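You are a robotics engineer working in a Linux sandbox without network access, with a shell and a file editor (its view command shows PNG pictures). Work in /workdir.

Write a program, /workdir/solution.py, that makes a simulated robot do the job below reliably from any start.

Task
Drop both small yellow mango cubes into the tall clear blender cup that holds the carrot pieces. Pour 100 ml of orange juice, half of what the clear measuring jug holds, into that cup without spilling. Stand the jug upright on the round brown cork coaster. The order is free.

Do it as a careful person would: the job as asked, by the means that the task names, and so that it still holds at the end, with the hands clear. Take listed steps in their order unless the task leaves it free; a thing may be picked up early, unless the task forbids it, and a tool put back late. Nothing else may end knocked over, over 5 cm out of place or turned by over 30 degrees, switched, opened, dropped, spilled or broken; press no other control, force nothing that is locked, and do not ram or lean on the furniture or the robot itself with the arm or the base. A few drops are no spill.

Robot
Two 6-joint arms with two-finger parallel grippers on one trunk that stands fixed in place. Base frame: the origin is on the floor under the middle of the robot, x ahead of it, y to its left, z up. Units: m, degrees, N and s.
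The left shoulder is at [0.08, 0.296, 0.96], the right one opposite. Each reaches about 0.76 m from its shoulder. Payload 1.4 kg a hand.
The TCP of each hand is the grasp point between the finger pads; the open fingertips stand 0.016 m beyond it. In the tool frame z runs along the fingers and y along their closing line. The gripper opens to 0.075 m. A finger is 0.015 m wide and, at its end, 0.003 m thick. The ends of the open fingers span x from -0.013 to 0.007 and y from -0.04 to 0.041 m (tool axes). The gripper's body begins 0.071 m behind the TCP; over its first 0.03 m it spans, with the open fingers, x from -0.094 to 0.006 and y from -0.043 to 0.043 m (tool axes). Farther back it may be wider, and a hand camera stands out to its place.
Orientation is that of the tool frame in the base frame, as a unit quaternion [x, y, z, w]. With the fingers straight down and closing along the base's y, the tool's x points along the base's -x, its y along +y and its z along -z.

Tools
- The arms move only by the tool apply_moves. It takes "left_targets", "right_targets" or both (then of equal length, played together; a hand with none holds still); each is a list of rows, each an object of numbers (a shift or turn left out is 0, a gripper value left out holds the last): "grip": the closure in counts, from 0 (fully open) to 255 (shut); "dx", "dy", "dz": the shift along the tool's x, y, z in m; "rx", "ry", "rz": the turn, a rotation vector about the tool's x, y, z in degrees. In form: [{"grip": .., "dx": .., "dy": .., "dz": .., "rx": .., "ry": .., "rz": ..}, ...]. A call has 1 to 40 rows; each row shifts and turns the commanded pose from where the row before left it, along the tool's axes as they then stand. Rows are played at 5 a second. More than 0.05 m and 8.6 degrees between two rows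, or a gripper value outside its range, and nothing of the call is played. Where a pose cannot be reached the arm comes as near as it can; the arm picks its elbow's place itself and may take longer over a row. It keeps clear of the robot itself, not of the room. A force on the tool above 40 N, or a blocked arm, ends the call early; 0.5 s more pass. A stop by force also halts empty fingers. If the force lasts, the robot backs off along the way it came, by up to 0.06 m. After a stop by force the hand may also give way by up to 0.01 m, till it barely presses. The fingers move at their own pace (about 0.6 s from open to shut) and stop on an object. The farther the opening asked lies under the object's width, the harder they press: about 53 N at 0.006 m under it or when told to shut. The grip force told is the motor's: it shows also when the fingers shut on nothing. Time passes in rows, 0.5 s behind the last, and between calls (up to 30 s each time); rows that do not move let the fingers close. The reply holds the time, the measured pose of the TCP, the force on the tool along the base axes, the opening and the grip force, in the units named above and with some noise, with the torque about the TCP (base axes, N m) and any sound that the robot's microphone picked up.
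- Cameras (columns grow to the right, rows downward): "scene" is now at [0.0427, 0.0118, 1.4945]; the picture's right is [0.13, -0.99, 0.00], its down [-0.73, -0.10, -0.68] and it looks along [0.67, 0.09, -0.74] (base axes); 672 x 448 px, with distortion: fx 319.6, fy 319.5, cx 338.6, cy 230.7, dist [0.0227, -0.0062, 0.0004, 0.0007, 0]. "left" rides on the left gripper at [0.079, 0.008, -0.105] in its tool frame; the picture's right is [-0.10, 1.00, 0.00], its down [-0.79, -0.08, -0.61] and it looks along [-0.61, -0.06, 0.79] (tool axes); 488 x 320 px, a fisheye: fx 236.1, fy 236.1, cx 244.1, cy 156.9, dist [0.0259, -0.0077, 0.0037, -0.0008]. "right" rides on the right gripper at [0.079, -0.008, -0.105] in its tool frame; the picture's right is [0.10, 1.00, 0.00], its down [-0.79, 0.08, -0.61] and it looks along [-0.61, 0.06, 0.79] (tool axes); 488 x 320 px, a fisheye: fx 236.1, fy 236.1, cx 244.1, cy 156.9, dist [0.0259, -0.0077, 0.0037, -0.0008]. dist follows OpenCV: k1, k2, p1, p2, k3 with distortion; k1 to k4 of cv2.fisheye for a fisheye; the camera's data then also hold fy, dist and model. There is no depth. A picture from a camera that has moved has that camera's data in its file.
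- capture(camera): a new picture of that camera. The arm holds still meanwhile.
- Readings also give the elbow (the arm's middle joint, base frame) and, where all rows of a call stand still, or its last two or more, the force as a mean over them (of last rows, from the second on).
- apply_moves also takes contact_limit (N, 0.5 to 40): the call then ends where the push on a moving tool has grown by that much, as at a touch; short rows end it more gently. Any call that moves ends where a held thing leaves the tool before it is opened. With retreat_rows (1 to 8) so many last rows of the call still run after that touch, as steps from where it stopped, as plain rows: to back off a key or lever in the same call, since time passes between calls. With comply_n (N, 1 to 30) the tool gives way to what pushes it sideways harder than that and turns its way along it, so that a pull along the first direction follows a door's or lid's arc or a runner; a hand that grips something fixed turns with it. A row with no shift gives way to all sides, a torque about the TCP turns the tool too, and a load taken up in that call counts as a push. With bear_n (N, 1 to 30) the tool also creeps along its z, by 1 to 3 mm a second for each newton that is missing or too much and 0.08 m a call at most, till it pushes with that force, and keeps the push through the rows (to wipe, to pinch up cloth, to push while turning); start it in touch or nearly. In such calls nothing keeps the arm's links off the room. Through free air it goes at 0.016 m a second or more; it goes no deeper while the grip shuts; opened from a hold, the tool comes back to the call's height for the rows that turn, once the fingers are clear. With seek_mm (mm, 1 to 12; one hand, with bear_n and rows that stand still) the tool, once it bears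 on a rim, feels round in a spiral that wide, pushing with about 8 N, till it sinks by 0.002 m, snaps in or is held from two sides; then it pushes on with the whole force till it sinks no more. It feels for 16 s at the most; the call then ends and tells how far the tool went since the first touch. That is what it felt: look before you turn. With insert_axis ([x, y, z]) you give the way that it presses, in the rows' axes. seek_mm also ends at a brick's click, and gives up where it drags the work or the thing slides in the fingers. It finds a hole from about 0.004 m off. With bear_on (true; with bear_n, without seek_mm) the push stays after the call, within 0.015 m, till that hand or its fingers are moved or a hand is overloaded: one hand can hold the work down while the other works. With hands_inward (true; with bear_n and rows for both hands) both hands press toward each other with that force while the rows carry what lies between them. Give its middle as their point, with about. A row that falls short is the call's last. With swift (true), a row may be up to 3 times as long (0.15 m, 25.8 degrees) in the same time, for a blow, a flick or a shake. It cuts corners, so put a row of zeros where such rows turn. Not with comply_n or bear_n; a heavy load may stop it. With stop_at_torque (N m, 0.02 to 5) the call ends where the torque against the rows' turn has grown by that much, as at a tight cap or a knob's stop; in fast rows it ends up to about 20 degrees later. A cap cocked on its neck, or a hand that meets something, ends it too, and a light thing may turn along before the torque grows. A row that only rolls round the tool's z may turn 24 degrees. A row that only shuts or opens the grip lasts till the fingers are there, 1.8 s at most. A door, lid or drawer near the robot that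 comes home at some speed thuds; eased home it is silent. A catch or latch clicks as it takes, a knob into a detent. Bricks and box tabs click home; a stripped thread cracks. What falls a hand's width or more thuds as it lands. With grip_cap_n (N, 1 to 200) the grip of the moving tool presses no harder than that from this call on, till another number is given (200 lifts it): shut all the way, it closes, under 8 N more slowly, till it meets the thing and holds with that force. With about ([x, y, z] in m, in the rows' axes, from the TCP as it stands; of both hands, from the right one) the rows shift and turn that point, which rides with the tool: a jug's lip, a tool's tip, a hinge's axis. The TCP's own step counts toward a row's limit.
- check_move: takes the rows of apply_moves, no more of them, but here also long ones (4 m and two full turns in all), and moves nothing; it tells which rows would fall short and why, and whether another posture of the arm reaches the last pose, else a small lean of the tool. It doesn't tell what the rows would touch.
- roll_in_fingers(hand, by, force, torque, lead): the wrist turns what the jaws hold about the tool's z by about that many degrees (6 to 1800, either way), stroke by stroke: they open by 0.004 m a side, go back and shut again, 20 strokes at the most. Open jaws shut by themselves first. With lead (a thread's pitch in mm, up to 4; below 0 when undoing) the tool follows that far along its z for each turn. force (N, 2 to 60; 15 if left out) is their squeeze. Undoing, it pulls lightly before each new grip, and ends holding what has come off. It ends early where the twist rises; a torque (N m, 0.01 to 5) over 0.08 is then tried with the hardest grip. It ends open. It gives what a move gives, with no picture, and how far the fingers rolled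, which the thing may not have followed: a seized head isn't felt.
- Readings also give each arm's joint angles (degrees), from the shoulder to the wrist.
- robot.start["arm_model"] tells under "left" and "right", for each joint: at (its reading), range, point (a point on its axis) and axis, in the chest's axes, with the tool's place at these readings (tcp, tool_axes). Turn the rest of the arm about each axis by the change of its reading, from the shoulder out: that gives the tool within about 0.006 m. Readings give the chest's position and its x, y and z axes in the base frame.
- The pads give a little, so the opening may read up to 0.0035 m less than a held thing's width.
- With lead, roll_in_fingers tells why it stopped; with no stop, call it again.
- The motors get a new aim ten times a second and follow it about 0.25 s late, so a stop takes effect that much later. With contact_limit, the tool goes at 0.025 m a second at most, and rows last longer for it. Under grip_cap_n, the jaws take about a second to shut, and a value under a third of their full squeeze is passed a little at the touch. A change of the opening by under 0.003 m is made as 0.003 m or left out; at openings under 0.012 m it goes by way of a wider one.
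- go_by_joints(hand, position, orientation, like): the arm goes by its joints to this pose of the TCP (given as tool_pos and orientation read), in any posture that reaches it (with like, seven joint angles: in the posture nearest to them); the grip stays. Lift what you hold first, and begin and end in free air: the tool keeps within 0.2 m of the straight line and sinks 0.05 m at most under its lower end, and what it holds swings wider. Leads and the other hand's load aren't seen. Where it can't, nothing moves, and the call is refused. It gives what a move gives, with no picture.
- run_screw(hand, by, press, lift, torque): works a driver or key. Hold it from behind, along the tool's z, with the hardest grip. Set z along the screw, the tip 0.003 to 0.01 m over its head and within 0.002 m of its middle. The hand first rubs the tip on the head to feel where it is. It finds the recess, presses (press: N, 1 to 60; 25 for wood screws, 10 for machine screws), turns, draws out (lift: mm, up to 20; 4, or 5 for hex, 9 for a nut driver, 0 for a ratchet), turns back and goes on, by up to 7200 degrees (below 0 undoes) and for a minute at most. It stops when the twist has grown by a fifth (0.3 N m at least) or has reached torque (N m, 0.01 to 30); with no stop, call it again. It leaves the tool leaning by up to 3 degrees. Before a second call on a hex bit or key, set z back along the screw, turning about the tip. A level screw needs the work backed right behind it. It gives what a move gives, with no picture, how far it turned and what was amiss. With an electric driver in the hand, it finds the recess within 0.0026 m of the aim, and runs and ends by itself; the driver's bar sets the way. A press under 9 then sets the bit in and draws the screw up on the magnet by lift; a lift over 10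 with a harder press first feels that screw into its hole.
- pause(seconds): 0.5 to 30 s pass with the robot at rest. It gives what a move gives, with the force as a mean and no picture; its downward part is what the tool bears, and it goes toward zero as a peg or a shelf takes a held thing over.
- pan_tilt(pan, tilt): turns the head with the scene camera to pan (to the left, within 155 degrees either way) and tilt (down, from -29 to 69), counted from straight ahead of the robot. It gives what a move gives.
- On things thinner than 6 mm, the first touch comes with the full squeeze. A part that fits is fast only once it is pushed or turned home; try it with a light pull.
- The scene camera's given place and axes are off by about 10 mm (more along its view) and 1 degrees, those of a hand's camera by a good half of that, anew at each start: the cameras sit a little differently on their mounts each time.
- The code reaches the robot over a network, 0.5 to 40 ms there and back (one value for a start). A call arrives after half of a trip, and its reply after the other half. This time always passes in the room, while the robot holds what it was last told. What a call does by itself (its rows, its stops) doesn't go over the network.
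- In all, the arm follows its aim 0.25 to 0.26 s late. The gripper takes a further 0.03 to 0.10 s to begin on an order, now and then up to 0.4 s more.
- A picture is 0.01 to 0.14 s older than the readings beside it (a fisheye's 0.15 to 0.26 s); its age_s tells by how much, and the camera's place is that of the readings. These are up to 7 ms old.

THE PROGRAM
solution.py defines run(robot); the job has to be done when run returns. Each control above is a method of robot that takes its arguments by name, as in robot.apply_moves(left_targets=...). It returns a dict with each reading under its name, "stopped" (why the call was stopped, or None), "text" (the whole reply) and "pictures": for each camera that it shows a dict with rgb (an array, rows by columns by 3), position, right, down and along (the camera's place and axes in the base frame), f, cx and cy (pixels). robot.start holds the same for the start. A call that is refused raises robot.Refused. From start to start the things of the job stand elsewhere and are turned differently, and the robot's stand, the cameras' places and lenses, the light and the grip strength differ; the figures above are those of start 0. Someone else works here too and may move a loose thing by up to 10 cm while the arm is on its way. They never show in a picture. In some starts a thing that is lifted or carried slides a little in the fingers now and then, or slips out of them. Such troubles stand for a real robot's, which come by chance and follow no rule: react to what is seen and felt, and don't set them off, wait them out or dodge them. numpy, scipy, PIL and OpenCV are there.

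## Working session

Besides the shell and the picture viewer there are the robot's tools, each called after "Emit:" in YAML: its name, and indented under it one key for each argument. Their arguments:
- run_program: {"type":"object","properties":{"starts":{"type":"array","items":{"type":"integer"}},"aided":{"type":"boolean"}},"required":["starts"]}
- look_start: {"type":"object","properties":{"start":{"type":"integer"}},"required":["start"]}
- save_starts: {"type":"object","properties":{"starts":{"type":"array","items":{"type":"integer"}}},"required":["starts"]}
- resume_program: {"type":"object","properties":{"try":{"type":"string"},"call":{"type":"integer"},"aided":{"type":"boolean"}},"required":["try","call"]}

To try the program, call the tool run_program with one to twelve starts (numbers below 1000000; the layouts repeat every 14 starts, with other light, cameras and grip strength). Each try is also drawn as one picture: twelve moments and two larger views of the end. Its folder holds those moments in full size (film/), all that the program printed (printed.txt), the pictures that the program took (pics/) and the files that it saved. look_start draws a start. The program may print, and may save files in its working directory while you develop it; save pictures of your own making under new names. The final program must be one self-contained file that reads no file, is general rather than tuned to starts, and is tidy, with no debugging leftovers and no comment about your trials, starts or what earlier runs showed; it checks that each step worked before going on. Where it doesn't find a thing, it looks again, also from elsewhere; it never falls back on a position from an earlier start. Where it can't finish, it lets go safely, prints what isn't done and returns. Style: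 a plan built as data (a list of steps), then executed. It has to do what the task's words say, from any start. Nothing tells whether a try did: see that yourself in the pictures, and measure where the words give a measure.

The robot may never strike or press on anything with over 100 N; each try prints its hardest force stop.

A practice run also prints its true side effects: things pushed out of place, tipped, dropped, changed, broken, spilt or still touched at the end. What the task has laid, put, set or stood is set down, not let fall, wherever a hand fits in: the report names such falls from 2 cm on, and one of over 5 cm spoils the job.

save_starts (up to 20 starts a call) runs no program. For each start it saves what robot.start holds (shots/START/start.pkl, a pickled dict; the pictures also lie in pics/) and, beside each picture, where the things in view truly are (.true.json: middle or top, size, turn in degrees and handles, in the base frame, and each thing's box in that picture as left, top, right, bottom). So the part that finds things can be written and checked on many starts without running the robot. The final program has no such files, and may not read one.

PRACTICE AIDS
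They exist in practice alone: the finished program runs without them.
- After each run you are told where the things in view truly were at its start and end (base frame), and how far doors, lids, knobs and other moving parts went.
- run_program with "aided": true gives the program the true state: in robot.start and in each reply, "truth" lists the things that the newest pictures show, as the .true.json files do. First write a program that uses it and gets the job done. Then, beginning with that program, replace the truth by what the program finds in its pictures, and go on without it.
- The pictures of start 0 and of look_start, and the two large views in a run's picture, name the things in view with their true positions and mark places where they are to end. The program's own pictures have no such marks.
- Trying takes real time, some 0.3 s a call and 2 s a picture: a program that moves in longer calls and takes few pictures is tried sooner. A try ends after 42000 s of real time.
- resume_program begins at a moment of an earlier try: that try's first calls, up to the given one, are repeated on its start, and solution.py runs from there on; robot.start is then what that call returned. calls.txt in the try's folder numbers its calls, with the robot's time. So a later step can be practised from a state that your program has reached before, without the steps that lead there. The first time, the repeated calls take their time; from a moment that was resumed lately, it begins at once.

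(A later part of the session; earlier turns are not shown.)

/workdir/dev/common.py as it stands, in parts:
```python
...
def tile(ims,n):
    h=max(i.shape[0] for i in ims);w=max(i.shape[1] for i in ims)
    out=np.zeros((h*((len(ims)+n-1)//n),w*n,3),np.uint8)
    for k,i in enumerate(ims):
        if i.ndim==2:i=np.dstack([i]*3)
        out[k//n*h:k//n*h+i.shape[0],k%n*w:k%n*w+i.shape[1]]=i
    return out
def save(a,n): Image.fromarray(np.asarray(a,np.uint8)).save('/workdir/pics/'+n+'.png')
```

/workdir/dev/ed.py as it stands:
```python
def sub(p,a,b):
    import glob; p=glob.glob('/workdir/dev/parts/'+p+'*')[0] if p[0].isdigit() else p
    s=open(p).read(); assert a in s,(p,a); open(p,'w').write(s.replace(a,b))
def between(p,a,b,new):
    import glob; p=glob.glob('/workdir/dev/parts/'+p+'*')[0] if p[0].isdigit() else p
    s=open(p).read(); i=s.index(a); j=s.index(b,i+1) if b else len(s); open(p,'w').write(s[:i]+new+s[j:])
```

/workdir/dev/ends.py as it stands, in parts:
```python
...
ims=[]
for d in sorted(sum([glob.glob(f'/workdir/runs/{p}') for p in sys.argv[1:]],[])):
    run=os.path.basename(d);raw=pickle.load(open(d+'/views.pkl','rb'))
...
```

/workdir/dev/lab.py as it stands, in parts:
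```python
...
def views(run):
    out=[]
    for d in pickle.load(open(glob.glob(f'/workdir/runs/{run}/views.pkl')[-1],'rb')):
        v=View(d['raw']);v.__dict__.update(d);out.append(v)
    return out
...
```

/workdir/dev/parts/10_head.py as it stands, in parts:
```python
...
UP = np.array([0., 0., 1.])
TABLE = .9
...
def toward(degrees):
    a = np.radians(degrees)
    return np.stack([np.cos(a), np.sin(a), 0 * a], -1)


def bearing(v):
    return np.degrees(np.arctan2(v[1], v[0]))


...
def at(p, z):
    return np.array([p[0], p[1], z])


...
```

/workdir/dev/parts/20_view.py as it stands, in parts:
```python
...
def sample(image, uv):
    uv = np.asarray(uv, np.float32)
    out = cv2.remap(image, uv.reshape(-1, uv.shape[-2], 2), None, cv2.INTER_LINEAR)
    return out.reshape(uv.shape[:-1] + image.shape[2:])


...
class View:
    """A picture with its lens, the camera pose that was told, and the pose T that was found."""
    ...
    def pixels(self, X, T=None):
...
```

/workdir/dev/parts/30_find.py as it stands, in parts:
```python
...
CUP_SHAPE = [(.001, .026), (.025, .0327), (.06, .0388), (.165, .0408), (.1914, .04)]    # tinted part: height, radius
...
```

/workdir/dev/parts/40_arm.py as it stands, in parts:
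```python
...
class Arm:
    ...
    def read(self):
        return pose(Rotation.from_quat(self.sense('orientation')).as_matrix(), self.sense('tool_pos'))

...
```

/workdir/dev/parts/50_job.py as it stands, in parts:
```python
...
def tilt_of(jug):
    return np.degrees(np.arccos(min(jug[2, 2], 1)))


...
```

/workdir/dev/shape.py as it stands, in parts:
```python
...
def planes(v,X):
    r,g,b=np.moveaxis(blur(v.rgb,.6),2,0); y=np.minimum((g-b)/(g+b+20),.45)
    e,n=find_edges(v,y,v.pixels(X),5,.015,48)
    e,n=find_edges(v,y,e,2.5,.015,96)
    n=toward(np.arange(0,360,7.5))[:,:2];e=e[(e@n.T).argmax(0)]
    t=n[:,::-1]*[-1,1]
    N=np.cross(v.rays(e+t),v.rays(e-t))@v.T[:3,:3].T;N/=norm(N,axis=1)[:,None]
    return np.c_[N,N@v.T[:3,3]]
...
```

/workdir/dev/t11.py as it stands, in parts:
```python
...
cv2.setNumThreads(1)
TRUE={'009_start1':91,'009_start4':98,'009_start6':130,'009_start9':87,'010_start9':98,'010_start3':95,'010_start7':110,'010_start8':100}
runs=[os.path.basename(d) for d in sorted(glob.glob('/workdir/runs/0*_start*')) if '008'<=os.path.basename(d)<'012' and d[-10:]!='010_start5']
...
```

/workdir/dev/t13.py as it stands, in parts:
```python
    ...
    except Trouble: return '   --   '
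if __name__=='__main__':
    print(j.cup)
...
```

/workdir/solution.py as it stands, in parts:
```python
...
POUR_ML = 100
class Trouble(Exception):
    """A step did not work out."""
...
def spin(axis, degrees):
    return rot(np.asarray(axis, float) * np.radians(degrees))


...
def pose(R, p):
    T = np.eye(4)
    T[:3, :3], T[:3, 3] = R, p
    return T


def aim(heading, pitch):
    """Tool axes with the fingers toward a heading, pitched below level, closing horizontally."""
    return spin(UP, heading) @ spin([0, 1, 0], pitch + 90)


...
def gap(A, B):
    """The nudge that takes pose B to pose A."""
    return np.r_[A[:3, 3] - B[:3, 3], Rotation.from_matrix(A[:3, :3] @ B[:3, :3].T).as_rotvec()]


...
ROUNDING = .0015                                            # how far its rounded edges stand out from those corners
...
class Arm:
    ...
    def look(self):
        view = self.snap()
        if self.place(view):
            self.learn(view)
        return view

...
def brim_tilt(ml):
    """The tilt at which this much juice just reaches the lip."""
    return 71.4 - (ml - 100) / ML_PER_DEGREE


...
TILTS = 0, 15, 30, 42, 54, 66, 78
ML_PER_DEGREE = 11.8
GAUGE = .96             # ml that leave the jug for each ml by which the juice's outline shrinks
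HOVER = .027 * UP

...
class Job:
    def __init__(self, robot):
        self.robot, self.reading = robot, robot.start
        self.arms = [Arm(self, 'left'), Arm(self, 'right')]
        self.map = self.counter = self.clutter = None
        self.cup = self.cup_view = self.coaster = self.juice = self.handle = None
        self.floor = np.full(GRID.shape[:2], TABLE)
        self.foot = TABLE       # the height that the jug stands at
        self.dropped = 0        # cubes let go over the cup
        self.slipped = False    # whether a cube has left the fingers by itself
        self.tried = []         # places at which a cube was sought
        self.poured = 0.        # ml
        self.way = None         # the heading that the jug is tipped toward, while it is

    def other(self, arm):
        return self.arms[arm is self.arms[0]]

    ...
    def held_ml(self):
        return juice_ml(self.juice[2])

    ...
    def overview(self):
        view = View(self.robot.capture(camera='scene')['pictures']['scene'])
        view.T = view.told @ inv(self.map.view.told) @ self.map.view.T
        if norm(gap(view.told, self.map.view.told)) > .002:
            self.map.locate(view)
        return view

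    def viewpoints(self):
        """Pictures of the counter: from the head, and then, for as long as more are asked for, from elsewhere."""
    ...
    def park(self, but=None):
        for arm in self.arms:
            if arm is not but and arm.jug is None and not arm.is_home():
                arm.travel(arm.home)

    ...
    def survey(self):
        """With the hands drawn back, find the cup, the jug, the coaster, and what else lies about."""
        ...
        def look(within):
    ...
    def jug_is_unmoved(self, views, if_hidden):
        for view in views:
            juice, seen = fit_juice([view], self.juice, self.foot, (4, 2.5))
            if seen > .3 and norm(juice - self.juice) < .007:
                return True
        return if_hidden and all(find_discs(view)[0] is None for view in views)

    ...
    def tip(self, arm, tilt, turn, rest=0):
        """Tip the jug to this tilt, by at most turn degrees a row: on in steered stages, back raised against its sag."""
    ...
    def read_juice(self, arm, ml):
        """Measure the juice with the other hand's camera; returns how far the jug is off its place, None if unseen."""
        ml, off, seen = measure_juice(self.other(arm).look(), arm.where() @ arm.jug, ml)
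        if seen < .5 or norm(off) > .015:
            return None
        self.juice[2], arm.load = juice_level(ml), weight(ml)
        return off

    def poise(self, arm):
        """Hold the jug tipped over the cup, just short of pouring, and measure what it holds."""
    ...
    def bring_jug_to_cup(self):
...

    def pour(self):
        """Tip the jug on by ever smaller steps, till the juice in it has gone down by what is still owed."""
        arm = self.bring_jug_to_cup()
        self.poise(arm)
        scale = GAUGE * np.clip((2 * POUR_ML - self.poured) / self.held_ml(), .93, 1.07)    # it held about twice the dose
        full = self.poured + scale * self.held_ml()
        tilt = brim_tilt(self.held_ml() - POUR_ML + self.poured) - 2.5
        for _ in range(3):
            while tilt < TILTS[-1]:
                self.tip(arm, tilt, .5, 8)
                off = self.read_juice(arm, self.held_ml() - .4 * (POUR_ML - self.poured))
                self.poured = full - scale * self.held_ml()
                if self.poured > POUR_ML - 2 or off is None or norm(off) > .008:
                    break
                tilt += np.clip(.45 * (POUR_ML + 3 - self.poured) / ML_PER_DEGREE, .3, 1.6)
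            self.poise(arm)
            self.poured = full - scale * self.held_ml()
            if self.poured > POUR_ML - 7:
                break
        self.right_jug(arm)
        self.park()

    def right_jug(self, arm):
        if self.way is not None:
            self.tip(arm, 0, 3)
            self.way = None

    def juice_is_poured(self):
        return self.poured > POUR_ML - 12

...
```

```bash
cd /workdir/dev; cat > cuplev.py <<'E'
from lab import *
import os
TRUE={'009_start1':91,'009_start4':98,'009_start6':130,'009_start9':87,'010_start9':98,'010_start3':95,'010_start7':110,'010_start8':100}
Z=np.arange(.02,.075,.0005)
def level(v,cup):
    az=bearing(v.T[:2,3]-cup)+np.arange(-70,71,5)
    r=np.interp(Z,*np.array(CUP_SHAPE).T)-.001
    P=r[None,:,None]*toward(az)[:,None]+Z[None,:,None]*UP+at(cup,TABLE)
    f=sample(v.rgb[...,1]-v.rgb[...,2],v.pixels(P))
    d=-ndimage.gaussian_filter1d(f,2.5,axis=1,order=1).mean(0)
    return Z[d.argmax()],P[:,d.argmax()],d.max()
def vol(z):
    h=np.linspace(.003,z,200);return 1e6*np.pi*np.mean((np.interp(h,*np.array(CUP_SHAPE).T)-.002)**2)*(z-.003)
if __name__=='__main__':
  ims=[]
  for d in sorted(sum([glob.glob(f'/workdir/runs/{p}') for p in sys.argv[1:]],[])):
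    run=os.path.basename(d)
    if not os.path.exists(d+'/views.pkl'): continue
    W=[v for v in pickle.load(open(d+'/views.pkl','rb')) if v['tag']=='wedge']
    if len(W)<4: continue
    L=[]
    for w in W[-3:]:
        v=View(w['raw']);v.T=w['T'];z,P,s=level(v,w['cup']);L.append(z*1e3)
    est=re.findall(r'(\d+) ml\.',open(d+'/printed.txt').read()) if os.path.exists(d+'/printed.txt') else ''
    print(run,np.array(L),'vol %.0f'%vol(z),'s %.1f'%s,'TRUE',TRUE.get(run),'est',est,'maxtilt %.1f'%max(tilt_of(w['jug']) for w in W))
    c=v.pixels(at(w['cup'],.945));im=cv2.getRectSubPix(np.asarray(w['raw']['rgb'],np.uint8),(70,70),(float(c[0]),float(c[1])))
    im=cv2.resize(im,None,fx=3,fy=3,interpolation=cv2.INTER_CUBIC)
    for p in v.pixels(P)[::4]: cv2.circle(im,tuple(int(x) for x in (p-c+35)*3),1,(0,255,0),-1)
    im=np.ascontiguousarray(im[::-1,::-1]);cv2.putText(im,run,(3,12),0,.4,(0,255,0));ims.append(im)
  save(tile(ims[-18:],6),'z')
E
python cuplev.py '009_*' '010_*' '024_*' '025_*'
```

```text
009_start1 [63.5 63.  62.5] vol 189 s 0.4 TRUE 91 est ['96'] maxtilt 72.2
009_start4 [55.  55.  56.5] vol 164 s 0.4 TRUE 98 est ['95'] maxtilt 73.1
009_start6 [67. 65. 67.] vol 208 s 0.7 TRUE 130 est ['98'] maxtilt 75.5
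009_start9 [67.5 66.  66.5] vol 206 s 0.6 TRUE 87 est ['98'] maxtilt 72.5
010_start3 [62. 62. 62.] vol 187 s 0.4 TRUE 95 est ['103'] maxtilt 72.1
010_start7 [60.5 56.5 58. ] vol 170 s 0.8 TRUE 110 est ['113'] maxtilt 73.7
010_start8 [59.  58.  57.5] vol 168 s 0.3 TRUE 100 est ['106'] maxtilt 72.1
010_start9 [65.  64.5 64. ] vol 196 s 0.5 TRUE 98 est ['95'] maxtilt 73.7
024_start13 [53.5 55.  55. ] vol 158 s 1.1 TRUE None est ['100'] maxtilt 72.9
024_start22 [57.  58.5 58.5] vol 172 s 1.9 TRUE None est ['101'] maxtilt 72.6
024_start32 [49.5 50.5 51.5] vol 144 s 0.9 TRUE None est ['106'] maxtilt 73.3
025_start25 [52.5 55.  55.5] vol 160 s 1.1 TRUE None est ['98'] maxtilt 73.4
025_start26 [51. 52. 52.] vol 146 s 1.7 TRUE None est ['111'] maxtilt 73.8
025_start27 [53.5 54.5 55.5] vol 160 s 1.3 TRUE None est ['99'] maxtilt 73.5
025_start31 [54.  56.5 58.5] vol 172 s 1.4 TRUE None est ['99'] maxtilt 73.5
025_start33 [49.  48.5 49. ] vol 134 s 1.9 TRUE None est ['114'] maxtilt 74.0
025_start34 [50.  52.  51.5] vol 144 s 2.4 TRUE None est ['95'] maxtilt 73.4
025_start35 [49.5 49.5 49.5] vol 136 s 1.7 TRUE None est ['99'] maxtilt 71.5
025_start36 [57.5 58.  58.5] vol 172 s 1.2 TRUE None est ['106'] maxtilt 74.4
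```

View /workdir/pics/z.png

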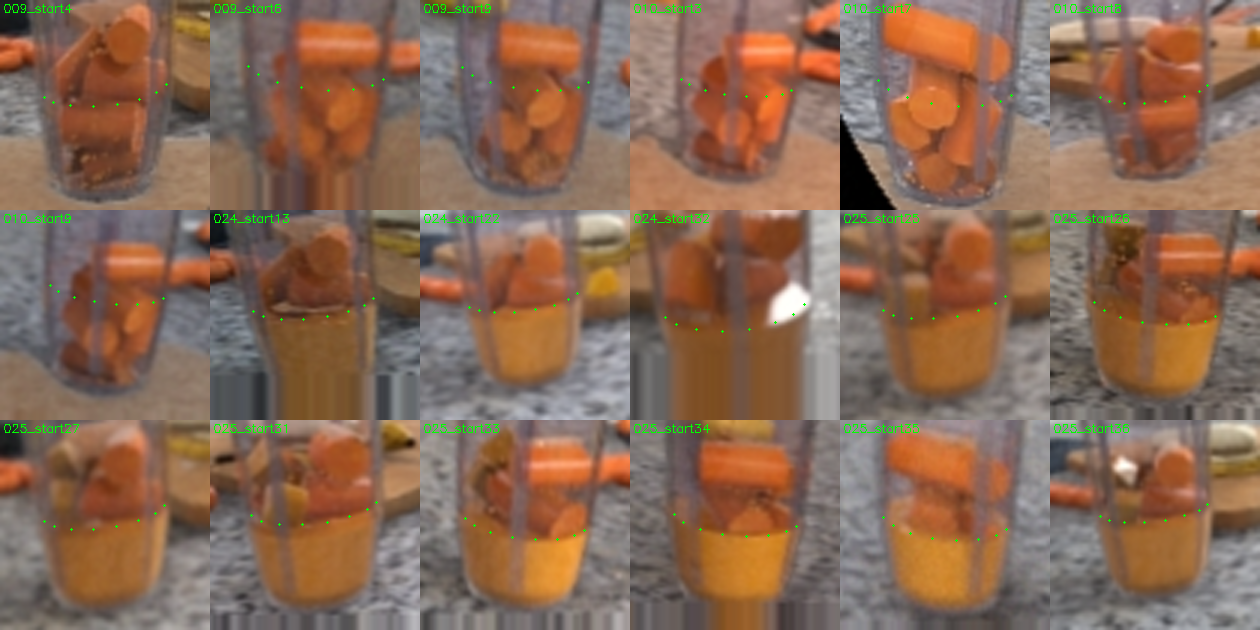

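```bash
cd /workdir/dev; cat > cuplev2.py <<'E'
from lab import *
import os
def edge(v,cup,Z,sign,r):
    az=bearing(v.T[:2,3]-cup)+np.arange(-50,51,4)
    P=r*toward(az)[:,None]+Z[None,:,None]*UP+at(cup,TABLE)
    uv=v.pixels(P)
    f=sample(v.rgb[...,1]-v.rgb[...,2],uv)
    d=sign*ndimage.gaussian_filter1d(f,8,axis=1,order=1).mean(0)
    k=d.argmax();w=np.maximum(d-.6*d[k],0)*(np.abs(Z-Z[k])<.007)
    return (Z@w/w.sum() if uv[:,k,1].min()>4 else np.nan)*1e3
def height(v,cup):
    return edge(v,cup,np.arange(.035,.072,.0002),-1,.0365),edge(v,cup,np.arange(-.015,.02,.0002),1,.025)
if __name__=='__main__':
  for d in sorted(sum([glob.glob(f'/workdir/runs/{p}') for p in sys.argv[1:]],[])):
    run=os.path.basename(d)
    if not os.path.exists(d+'/views.pkl'): continue
    A=pickle.load(open(d+'/views.pkl','rb'));W=[v for v in A if v['tag']=='wedge'];S=[v for v in A if v['tag']=='survey']
    if len(W)<4: continue
    H=[]
    for w in (W[-1],S[-1]):
        v=View(w['raw']);v.T=w['T'];t,b=height(v,W[-1]['cup']);H+=[t,b,t-b]
    est=re.findall(r'(\d+) ml\.',open(d+'/printed.txt').read())[0]
    top=max(W,key=lambda w:tilt_of(w['jug']))
    print(run,W[-1]['side'][0],'hand %.1f %.1f = %.1f | head %.1f %.1f = %.1f'%tuple(H),'| est',est,'full %.0f %.0f brim %.0f end %.0f %.0f'%(W[0]['ml'],W[1]['ml'],top['ml'],W[-2]['ml'],W[-1]['ml']),'maxtilt %.1f'%tilt_of(top['jug']))
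E
python cuplev2.py '011_*' '014_*' '024_*' '025_*'
```

```text
011_start11 l hand 50.7 5.6 = 45.0 | head 59.1 2.6 = 56.5 | est 98 full 211 208 brim 96 end 108 106 maxtilt 71.1
011_start12 l hand 46.9 nan = nan | head 57.2 2.0 = 55.2 | est 105 full 197 193 brim 92 end 93 92 maxtilt 72.1
011_start13 l hand 50.8 nan = nan | head 60.0 1.9 = 58.1 | est 95 full 207 208 brim 111 end 104 109 maxtilt 71.9
011_start17 l hand 53.9 nan = nan | head 62.0 1.4 = 60.6 | est 105 full 204 204 brim 93 end 100 97 maxtilt 72.5
011_start21 r hand 46.9 nan = nan | head 54.7 4.0 = 50.7 | est 108 full 194 200 brim 97 end 90 92 maxtilt 72.0
011_start5 r hand 45.8 5.6 = 40.2 | head 58.5 4.0 = 54.5 | est 97 full 226 222 brim 113 end 112 119 maxtilt 72.7
014_start20 r hand 50.0 nan = nan | head 67.1 3.9 = 63.2 | est 106 full 217 219 brim 103 end 93 100 maxtilt 73.1
014_start22 l hand 51.1 6.5 = 44.6 | head 60.6 4.5 = 56.0 | est 98 full 209 205 brim 97 end 106 100 maxtilt 72.0
014_start23 r hand 49.1 5.5 = 43.6 | head 65.3 3.5 = 61.8 | est 100 full 222 212 brim 95 end 100 102 maxtilt 73.1
014_start24 l hand 51.2 5.5 = 45.7 | head 58.3 1.6 = 56.6 | est 96 full 205 211 brim 100 end 101 105 maxtilt 71.5
014_start28 r hand 50.4 nan = nan | head 66.1 6.3 = 59.8 | est 110 full 206 215 brim 96 end 99 91 maxtilt 73.2
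014_start29 r hand 49.4 6.0 = 43.4 | head 60.4 3.4 = 57.1 | est 102 full 210 208 brim 93 end 96 97 maxtilt 72.6
014_start32 r hand nan nan = nan | head 61.8 5.8 = 56.0 | est 104 full 184 187 brim 85 end 88 86 maxtilt 71.7
024_start13 l hand 55.1 nan = nan | head 58.7 1.2 = 57.6 | est 100 full 203 202 brim 96 end 98 97 maxtilt 72.9
024_start22 l hand 58.5 5.9 = 52.5 | head 65.7 3.9 = 61.8 | est 101 full 207 206 brim 96 end 95 98 maxtilt 72.6
024_start32 l hand 52.8 nan = nan | head 59.8 2.8 = 57.0 | est 106 full 189 189 brim 85 end 80 84 maxtilt 73.3
025_start25 l hand 55.1 6.2 = 48.9 | head 63.2 1.9 = 61.4 | est 98 full 204 206 brim 94 end 102 101 maxtilt 73.4
025_start26 r hand 52.4 4.9 = 47.5 | head 62.2 1.2 = 61.0 | est 111 full 209 213 brim 99 end 86 89 maxtilt 73.8
025_start27 l hand 55.9 5.9 = 49.9 | head 62.9 3.8 = 59.1 | est 99 full 201 198 brim 92 end 91 95 maxtilt 73.5
025_start31 l hand 58.1 nan = nan | head 65.9 1.4 = 64.5 | est 99 full 217 210 brim 101 end 100 102 maxtilt 73.5
025_start33 r hand 49.9 nan = nan | head 60.7 3.6 = 57.1 | est 114 full 228 226 brim 104 end 100 99 maxtilt 74.0
025_start34 r hand 52.2 nan = nan | head 60.2 2.3 = 57.9 | est 95 full 214 209 brim 90 end 91 106 maxtilt 73.4
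025_start35 r hand 50.2 6.4 = 43.7 | head 53.5 5.1 = 48.4 | est 99 full 202 207 brim 95 end 91 100 maxtilt 71.5
025_start36 l hand 57.7 5.9 = 51.8 | head 65.6 3.0 = 62.6 | est 106 full 204 205 brim 95 end 89 92 maxtilt 74.4
```

```bash
cd /workdir/dev; cp ../solution.py old/solution_025_dev.py; cat > dump.py <<'E'
import numpy as np
from scipy.spatial.transform import Rotation
def run(robot):
    r = robot.capture(camera='scene')
    cup = np.array([o['centre'] for o in r['truth'] if o['name'] == 'blender cup'][0])
    R = Rotation.from_euler('z', np.arctan2(cup[1] - .3, cup[0] - .06)) * Rotation.from_euler('y', 130, degrees=True)
    robot.apply_moves(left_targets=[{'grip': 255}])
    robot.go_by_joints(hand='left', position=[cup[0], cup[1], 1.17], orientation=R.as_quat().tolist())
    row = lambda *v: dict(zip(('dx', 'dy', 'dz'), R.inv().apply(v).tolist()))
    robot.apply_moves(left_targets=[row(0, 0, -.02)] * 5)
    robot.apply_moves(left_targets=[row(0, .04, 0)] * 4 + [row(0, .03, .03)] * 2)
    robot.pause(seconds=20)
    r = robot.capture(camera='scene')
    print([(o['centre'], o['tilt']) for o in r['truth'] if o['name'] in ('blender cup', 'measuring jug', 'mango piece')])
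    raise SystemExit('measurement only')
E
cp dump.py ../solution.py
```

```text
(no output)
```

Emit:
resume_program:
  try: "025_start35"
  call: 138
  aided: true

```text
start 35: the program crashed; ended at 264 s after 7 calls; force stops 0; side effects: blender cup tipped; spilled 94 ml or g; blender cup was pushed out of place; something was spilt; picture: runs/026_start35/film.png
truly, at the start (base frame, m): mango piece middle [0.623, 0.08, 0.933], turned 131.0 degrees; blender cup middle [0.53, 0.199, 0.995], turned -90.0 degrees; mango piece middle [0.665, -0.081, 0.932], turned 164.0 degrees; measuring jug middle [0.574, 0.391, 0.972], turned -7.0 degrees; coaster middle [0.406, 0.144, 0.903], turned 118.0 degrees; carrot piece middle [0.523, 0.186, 0.985], turned 64.0 degrees; carrot piece middle [0.523, 0.193, 0.961], turned -5.0 degrees; carrot piece middle [0.521, 0.204, 0.938], turned -39.0 degrees; carrot piece middle [0.522, 0.199, 0.915], turned 5.0 degrees; carrot piece middle [0.548, 0.21, 0.964], turned 22.0 degrees; carrot piece middle [0.542, 0.184, 0.941], turned 12.0 degrees; carrot piece middle [0.544, 0.203, 0.914], turned 5.0 degrees; top island storage unit drawer middle [0.552, -0.57, 0.78], slid to 0.0 (shut 0.0, open 0.475); top island utensil unit drawer middle [0.552, 0.53, 0.78], slid to 0.0 (shut 0.0, open 0.475)
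truly, at the end (base frame, m): blender cup middle [0.517, 0.318, 0.942], turned 166.0 degrees; mango piece middle [0.531, 0.354, 0.919], turned -132.0 degrees; measuring jug middle [0.411, 0.128, 0.978], turned -74.0 degrees; coaster middle [0.406, 0.144, 0.903], turned 118.0 degrees; carrot piece middle [0.539, 0.333, 0.936], turned 41.0 degrees; carrot piece middle [0.539, 0.385, 0.919], turned -27.0 degrees; carrot piece middle [0.512, 0.303, 0.942], turned -19.0 degrees; carrot piece middle [0.509, 0.322, 0.927], turned 35.0 degrees; carrot piece middle [0.51, 0.288, 0.923], turned 97.0 degrees; carrot piece middle [0.521, 0.264, 0.93], turned -44.0 degrees; carrot piece middle [0.495, 0.264, 0.923], turned 36.0 degrees; mango middle [0.729, 0.552, 0.926], turned -21.0 degrees; top island utensil unit drawer middle [0.552, 0.53, 0.78], slid to 0.0 (shut 0.0, open 0.475); carrot middle [0.819, 0.266, 0.914], turned 164.0 degrees; carrot end middle [0.807, 0.228, 0.91], turned -93.0 degrees; carrot middle [0.823, 0.185, 0.912], turned -160.0 degrees
truly, parts that move: top island storage unit drawer slides from 0 (shut) to 475 (open) mm: 0 at the start, 0 to 0 on the way, 0 at the end; top island utensil unit drawer slides from 0 (shut) to 475 (open) mm: 0 at the start, 0 to 0 on the way, 0 at the end; peeler swivel turns from -30 (shut) to 30 (open) degrees: 18.7 at the start, 18.7 to 18.7 on the way, 18.7 at the end
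[([0.531, 0.32, 0.915], 137), ([0.517, 0.318, 0.942], 86), ([0.531, 0.354, 0.919], 163), ([0.411, 0.128, 0.978], 0)]
measurement only
```

Emit:
resume_program:
  try: "025_start36"
  call: 175
  aided: true

```text
start 36: the program crashed; ended at 286 s after 3 calls; force stops 0; side effects: none; picture: runs/027_start36/film.png
truly, at the start (base frame, m): mango piece middle [0.651, -0.158, 0.933], turned -71.0 degrees; blender cup middle [0.58, -0.051, 0.995], turned -90.0 degrees; mango piece middle [0.67, -0.295, 0.932], turned -171.0 degrees; measuring jug middle [0.591, 0.287, 0.972], turned 108.0 degrees; coaster middle [0.441, -0.302, 0.903], turned -55.0 degrees; top island utensil unit drawer middle [0.602, 0.28, 0.78], slid to 0.0 (shut 0.0, open 0.475); carrot piece middle [0.572, -0.051, 0.915], turned 5.0 degrees; carrot piece middle [0.573, -0.057, 0.961], turned -5.0 degrees; carrot piece middle [0.573, -0.064, 0.985], turned 64.0 degrees; carrot piece middle [0.571, -0.046, 0.938], turned -39.0 degrees; carrot piece middle [0.592, -0.066, 0.941], turned 12.0 degrees; carrot piece middle [0.594, -0.047, 0.914], turned 5.0 degrees; second island utensil unit drawer middle [0.602, 0.28, 0.636], slid to 0.0 (shut 0.0, open 0.475); carrot piece middle [0.598, -0.04, 0.964], turned 22.0 degrees; right island crockery cupboard door middle [0.404, -0.419, 0.511], turned to 0.0 degrees (shut 0.0, open 108.0); left island crockery cupboard door middle [0.404, -0.121, 0.511], turned to 0.0 degrees (shut 0.0, open 108.0)
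truly, at the end (base frame, m): blender cup middle [0.58, -0.051, 0.995], turned -90.0 degrees; mango piece middle [0.594, -0.031, 0.985], turned -134.0 degrees; measuring jug middle [0.447, -0.287, 0.978], turned 60.0 degrees; coaster middle [0.441, -0.302, 0.903], turned -55.0 degrees
truly, parts that move: top island utensil unit drawer slides from 0 (shut) to 475 (open) mm: 0 at the start, 0 to 0 on the way, 0 at the end; second island utensil unit drawer slides from 0 (shut) to 475 (open) mm: 0 at the start, 0 to 0 on the way, 0 at the end; right island crockery cupboard door turns from 0 (shut) to 108 (open) degrees: 0 at the start, 0 to 0 on the way, 0 at the end; left island crockery cupboard door turns from 0 (shut) to 108 (open) degrees: 0 at the start, 0 to 0 on the way, 0 at the end
Traceback (most recent call last):
  File "solution.py", line 8, in run
    robot.go_by_joints(hand='left', position=[cup[0], cup[1], 1.17], orientation=R.as_quat().tolist())
    ~~~~~~~~~~~~~~~~~~^^^^^^^^^^^^^^^^^^^^^^^^^^^^^^^^^^^^^^^^^^^^^^^^^^^^^^^^^^^^^^^^^^^^^^^^^^^^^^^^
Refused: it found no way there; nothing moved
```

```bash
cd /workdir/dev; ls ../runs/026_start35 ../runs/026_start35/film ../runs/026_start35/pics; python - <<'E'
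from PIL import Image
ims=[Image.open(f'/workdir/runs/{r}/film.png').crop((0,600,1280,1000)) for r in ('026_start35','027_start36')]
o=Image.new('RGB',(1280,800));o.paste(ims[0],(0,0));o.paste(ims[1],(0,400));o.save('/workdir/pics/z.png')
E
```

```text
../runs/026_start35:
calls.txt
film
film.png
pics
printed.txt
solution.py

../runs/026_start35/film:
00_0s.png
01_22s.png
02_42s.png
03_61s.png
04_80s.png
05_96s.png
06_123s.png
07_157s.png
08_187s.png
09_221s.png
10_238s.png
11_264s.png

../runs/026_start35/pics:
168_scene.json
168_scene.png
169_scene.json
169_scene.png
176_scene.json
176_scene.png
```

```bash
cd /workdir/dev; cat > dump.py <<'E'
import numpy as np
from scipy.spatial.transform import Rotation
def run(robot):
    r = robot.capture(camera='scene')
    cup = np.array([o['centre'] for o in r['truth'] if o['name'] == 'blender cup'][0])
    robot.apply_moves(left_targets=[{'grip': 255}])
    for lean in 130, 122, 115, 108:
        R = Rotation.from_euler('z', np.arctan2(cup[1] - .3, cup[0] - .06)) * Rotation.from_euler('y', lean, degrees=True)
        try:
            robot.go_by_joints(hand='left', position=[cup[0], cup[1], 1.15], orientation=R.as_quat().tolist()); break
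        except robot.Refused: pass
    row = lambda *v: dict(zip(('dx', 'dy', 'dz'), R.inv().apply(v).tolist()))
    robot.apply_moves(left_targets=[row(0, 0, -.015)] * 5)
    robot.apply_moves(left_targets=[row(0, .04, 0)] * 4 + [row(0, .03, .03)] * 2)
    robot.pause(seconds=20)
    r = robot.capture(camera='scene'); robot.capture(camera='left')
    print([(o['centre'], o['tilt']) for o in r['truth'] if o['name'] in ('blender cup', 'mango piece')])
    raise SystemExit('measurement only')
E
cp dump.py ../solution.py
```

```text
(no output)
```

Emit:
resume_program:
  try: "025_start36"
  call: 175
  aided: true

```text
start 36: the program crashed; ended at 311 s after 11 calls; force stops 0; side effects: blender cup tipped; spilled 108 ml or g; blender cup was pushed out of place; something was spilt; picture: runs/028_start36/film.png
truly, at the start (base frame, m): mango piece middle [0.651, -0.158, 0.933], turned -71.0 degrees; blender cup middle [0.58, -0.051, 0.995], turned -90.0 degrees; mango piece middle [0.67, -0.295, 0.932], turned -171.0 degrees; measuring jug middle [0.591, 0.287, 0.972], turned 108.0 degrees; coaster middle [0.441, -0.302, 0.903], turned -55.0 degrees; top island utensil unit drawer middle [0.602, 0.28, 0.78], slid to 0.0 (shut 0.0, open 0.475); carrot piece middle [0.572, -0.051, 0.915], turned 5.0 degrees; carrot piece middle [0.573, -0.057, 0.961], turned -5.0 degrees; carrot piece middle [0.573, -0.064, 0.985], turned 64.0 degrees; carrot piece middle [0.571, -0.046, 0.938], turned -39.0 degrees; carrot piece middle [0.592, -0.066, 0.941], turned 12.0 degrees; carrot piece middle [0.594, -0.047, 0.914], turned 5.0 degrees; second island utensil unit drawer middle [0.602, 0.28, 0.636], slid to 0.0 (shut 0.0, open 0.475); carrot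 piece middle [0.598, -0.04, 0.964], turned 22.0 degrees; right island crockery cupboard door middle [0.404, -0.419, 0.511], turned to 0.0 degrees (shut 0.0, open 108.0); left island crockery cupboard door middle [0.404, -0.121, 0.511], turned to 0.0 degrees (shut 0.0, open 108.0)
truly, at the end (base frame, m): blender cup middle [0.584, 0.065, 0.942], turned -173.0 degrees; measuring jug middle [0.447, -0.287, 0.978], turned 60.0 degrees; coaster middle [0.441, -0.302, 0.903], turned -55.0 degrees; carrot piece middle [0.568, 0.092, 0.929], turned 34.0 degrees; carrot piece middle [0.583, 0.138, 0.917], turned -13.0 degrees; carrot piece middle [0.597, 0.088, 0.919], turned -27.0 degrees; carrot piece middle [0.603, 0.052, 0.928], turned 62.0 degrees; carrot piece middle [0.575, 0.042, 0.918], turned -9.0 degrees; carrot piece middle [0.592, 0.021, 0.922], turned -14.0 degrees; carrot piece middle [0.582, 0.002, 0.922], turned -5.0 degrees; mango middle [0.779, 0.302, 0.926], turned -21.0 degrees; top island utensil unit drawer middle [0.602, 0.28, 0.78], slid to 0.0 (shut 0.0, open 0.475); carrot middle [0.869, 0.016, 0.914], turned 164.0 degrees; carrot end middle [0.857, -0.022, 0.91], turned -93.0 degrees; carrot middle [0.873, -0.065, 0.912], turned -160.0 degrees
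truly, parts that move: top island utensil unit drawer slides from 0 (shut) to 475 (open) mm: 0 at the start, 0 to 0 on the way, 0 at the end; second island utensil unit drawer slides from 0 (shut) to 475 (open) mm: 0 at the start, 0 to 0 on the way, 0 at the end; right island crockery cupboard door turns from 0 (shut) to 108 (open) degrees: 0 at the start, 0 to 0 on the way, 0 at the end; left island crockery cupboard door turns from 0 (shut) to 108 (open) degrees: 0 at the start, 0 to 0 on the way, 0 at the end
[([0.584, 0.065, 0.942], 88)]
measurement only
```

```bash
cd /workdir/dev; python - <<'E'
from PIL import Image
import glob
o=Image.new('RGB',(1000,400))
for i,(r,c) in enumerate((('026_start35',(205,225)),('028_start36',(315,210)))):
    im=Image.open(sorted(glob.glob(f'/workdir/runs/{r}/pics/*scene.png'))[-1]).crop((c[0]-62,c[1]-50,c[0]+63,c[1]+50)).resize((500,400),Image.BICUBIC);o.paste(im,(500*i,0))
o.save('/workdir/pics/z.png')
E
```

```text
(no output)
```

View /workdir/pics/z.png

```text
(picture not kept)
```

```bash
cd /workdir/dev; python - <<'E'
from ed import *
sub('50',"GAUGE = .96             # ml that leave the jug for each ml by which the juice's outline shrinks\n","")
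sub('50',"        self.poured = 0.        # ml\n","        self.full = None        # ml seen in the jug before the pour\n        self.poured = 0.        # ml\n")
between('50','    def pour(self','    def right_jug','''    def gone_ml(self):
        """What has left the jug; the camera's measure is scaled a little by its having held twice the dose."""
        return (self.full - self.held_ml()) * np.clip(2 * POUR_ML / self.full, .93, 1.07)

    def pour(self):
        """Tip the jug on by ever smaller steps, till the juice in it has gone down by the dose."""
        arm = self.bring_jug_to_cup()
        self.poise(arm)
        self.full = self.full or self.held_ml()
        self.poured = self.gone_ml()
        tilt = brim_tilt(self.full - POUR_ML) - 2.5
        while not self.juice_is_poured():
            if tilt > TILTS[-1]:
                raise Trouble('the juice does not run as it should')
            self.tip(arm, tilt, .5, 8)
            off = self.read_juice(arm, self.held_ml() - .4 * (POUR_ML - self.gone_ml()))
            gone, sure = self.gone_ml(), off is not None and norm(off) < .008
            if gone > POUR_ML - 3 or not sure:
                self.poise(arm)
                self.poured = (gone + self.gone_ml()) / 2 if sure else self.gone_ml()
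            tilt += np.clip(.45 * (POUR_ML + 2 - self.gone_ml()) / ML_PER_DEGREE, .3, 1.6)
        self.right_jug(arm)
        self.park()

''')
sub('50',"return self.poured > POUR_ML - 12","return self.poured > POUR_ML - 8")
E
cat parts/*.py > ../solution.py; cd ..; python -m pyflakes solution.py 2>&1 | head; awk 'length>120{print FILENAME": "FNR": "length}' solution.py; python - <<'E'
import ast,re,collections
src=open('/workdir/solution.py').read();t=ast.parse(src)
names=[n.name for n in ast.walk(t) if isinstance(n,(ast.FunctionDef,ast.ClassDef))]+[x.id for n in t.body if isinstance(n,ast.Assign) for g in n.targets for x in ast.walk(g) if isinstance(x,ast.Name)]
names+=[a.asname or a.name for n in t.body if isinstance(n,(ast.Import,ast.ImportFrom)) for a in n.names]
print([n for n in set(names) if len(re.findall(r'\b%s\b'%n,src))<2])
for f in ast.walk(t):
    if isinstance(f,ast.FunctionDef):
        st={x.id for x in ast.walk(f) if isinstance(x,ast.Name) and isinstance(x.ctx,ast.Store)}|{a.arg for a in f.args.args}
        ld={x.id for x in ast.walk(f) if isinstance(x,ast.Name) and isinstance(x.ctx,ast.Load)}
        if st-ld-{'_','self'}: print(f.name,st-ld)
print(re.findall(r'.*(?:truth|open\(|pickle|start \d|trial).*',src))
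E
```

```text
python3.13: No module named pyflakes
solution.py: 622: 123
solution.py: 627: 121
solution.py: 764: 121
solution.py: 948: 127
solution.py: 1196: 122
solution.py: 1232: 124
solution.py: 1289: 122
solution.py: 1347: 127
solution.py: 1412: 121
[]
[]
```

```bash
cd /workdir/dev; awk 'length>120{print FILENAME": "$0}' parts/*.py; grep -n "GAUGE\|gone_ml" parts/*.py | head -3
```

```text
parts/30_find.py:     faces = [np.eye(3)] + [spin(axis, way * tilt) for axis, tilt in (([0, 1, 0], 112), ([1, 0, 0], 96)) for way in (1, -1)]
parts/30_find.py:     offsets = np.c_[planes[:, 3] - (corners @ planes[:, :3].T).max(1), np.tile([*across @ eye, ROUNDING], (len(low), 1))]
parts/40_arm.py:         rows = [dict(zip(('dx', 'dy', 'dz', 'rx', 'ry', 'rz'), np.r_[d[:3], np.degrees(d[3:])].tolist())) for d in steps]
parts/50_job.py:                 posts += [(place + out * toward(self.handle)[:2], r, top) for out, r in ((0, .061), (.085, .025), (-.05, .02))]
parts/50_job.py:         return not any(map(self.loose_cubes, itertools.chain([self.survey()], self.viewpoints() if self.slipped else [])))
parts/50_job.py:         tools = np.array([pose(R, eye - R @ helper.mount[:3, 3]) for R, eye in zip((aim(a, 24) for a in side + off), eyes)])
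parts/50_job.py:         cost = leave[i] + (before if pour and not pours else after) + .3 * norm(stands[:, :2, 3] - self.juice[:2], axis=1)
parts/50_job.py:         if not self.jug_is_unmoved([self.overview(), self.other(arm).look()], score > .7 and norm(gap(found, jug)[:3]) < .008):
parts/50_job.py:         """Tip the jug to this tilt, by at most turn degrees a row: on in steered stages, back raised against its sag."""
parts/50_job.py:593:    def gone_ml(self):
parts/50_job.py:602:        self.poured = self.gone_ml()
parts/50_job.py:608:            off = self.read_juice(arm, self.held_ml() - .4 * (POUR_ML - self.gone_ml()))
```

```bash
cd /workdir/dev; python - <<'E'
from ed import *
sub('30',"""    faces = [np.eye(3)] + [spin(axis, way * tilt) for axis, tilt in (([0, 1, 0], 112), ([1, 0, 0], 96)) for way in (1, -1)]
""","""    faces = np.eye(3), spin([0, 1, 0], 112), spin([0, 1, 0], -112), spin([1, 0, 0], 96), spin([1, 0, 0], -96)
""")
sub('30',"""    offsets = np.c_[planes[:, 3] - (corners @ planes[:, :3].T).max(1), np.tile([*across @ eye, ROUNDING], (len(low), 1))]
""","""    offsets = np.c_[planes[:, 3] - (corners @ planes[:, :3].T).max(1),
                    np.tile([*across @ eye, ROUNDING], (len(low), 1))]
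""")
sub('40',"""        rows = [dict(zip(('dx', 'dy', 'dz', 'rx', 'ry', 'rz'), np.r_[d[:3], np.degrees(d[3:])].tolist())) for d in steps]
""","""        rows = [dict(zip(('dx', 'dy', 'dz', 'rx', 'ry', 'rz'), np.r_[d[:3], np.degrees(d[3:])].tolist()))
                for d in steps]
""")
sub('50',"""r, top) for out, r in ((0, .061), (.085, .025), (-.05, .02))]
""","""r, top)
                          for out, r in ((0, .061), (.085, .025), (-.05, .02))]
""")
sub('50',"""        return not any(map(self.loose_cubes, itertools.chain([self.survey()], self.viewpoints() if self.slipped else [])))
""","""        views = itertools.chain([self.survey()], self.viewpoints() if self.slipped else [])
        return not any(map(self.loose_cubes, views))
""")
sub('50',"""        tools = np.array([pose(R, eye - R @ helper.mount[:3, 3]) for R, eye in zip((aim(a, 24) for a in side + off), eyes)])
""","""        turns = [aim(heading, 24) for heading in side + off]
        tools = np.array([pose(R, eye - R @ helper.mount[:3, 3]) for R, eye in zip(turns, eyes)])
""")
sub('50',"""else after) + .3 * norm(stands[:, :2, 3] - self.juice[:2], axis=1)
""","""else after)
        cost += .3 * norm(stands[:, :2, 3] - self.juice[:2], axis=1)
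""")
sub('50',"""        if not self.jug_is_unmoved([self.overview(), self.other(arm).look()], score > .7 and norm(gap(found, jug)[:3]) < .008):
""","""        rim_is_there = score > .7 and norm(gap(found, jug)[:3]) < .008
        if not self.jug_is_unmoved([self.overview(), self.other(arm).look()], rim_is_there):
""")
sub('50',"Tip the jug to this tilt, by at most turn degrees a row: on in steered stages, back raised against its sag.","Tip the jug to a tilt, by turn degrees a row: onward in steered stages, back raised against its sag.")
E
cat parts/*.py > ../solution.py; cd ..; awk 'length>120' solution.py | wc -l; python -c "import runpy; runpy.run_path('solution.py')"; cp solution.py dev/old/solution_final_a.py; md5sum solution.py
```

```text
0
18410038895f6a92ffddb7dbb7c6831f  solution.py
```

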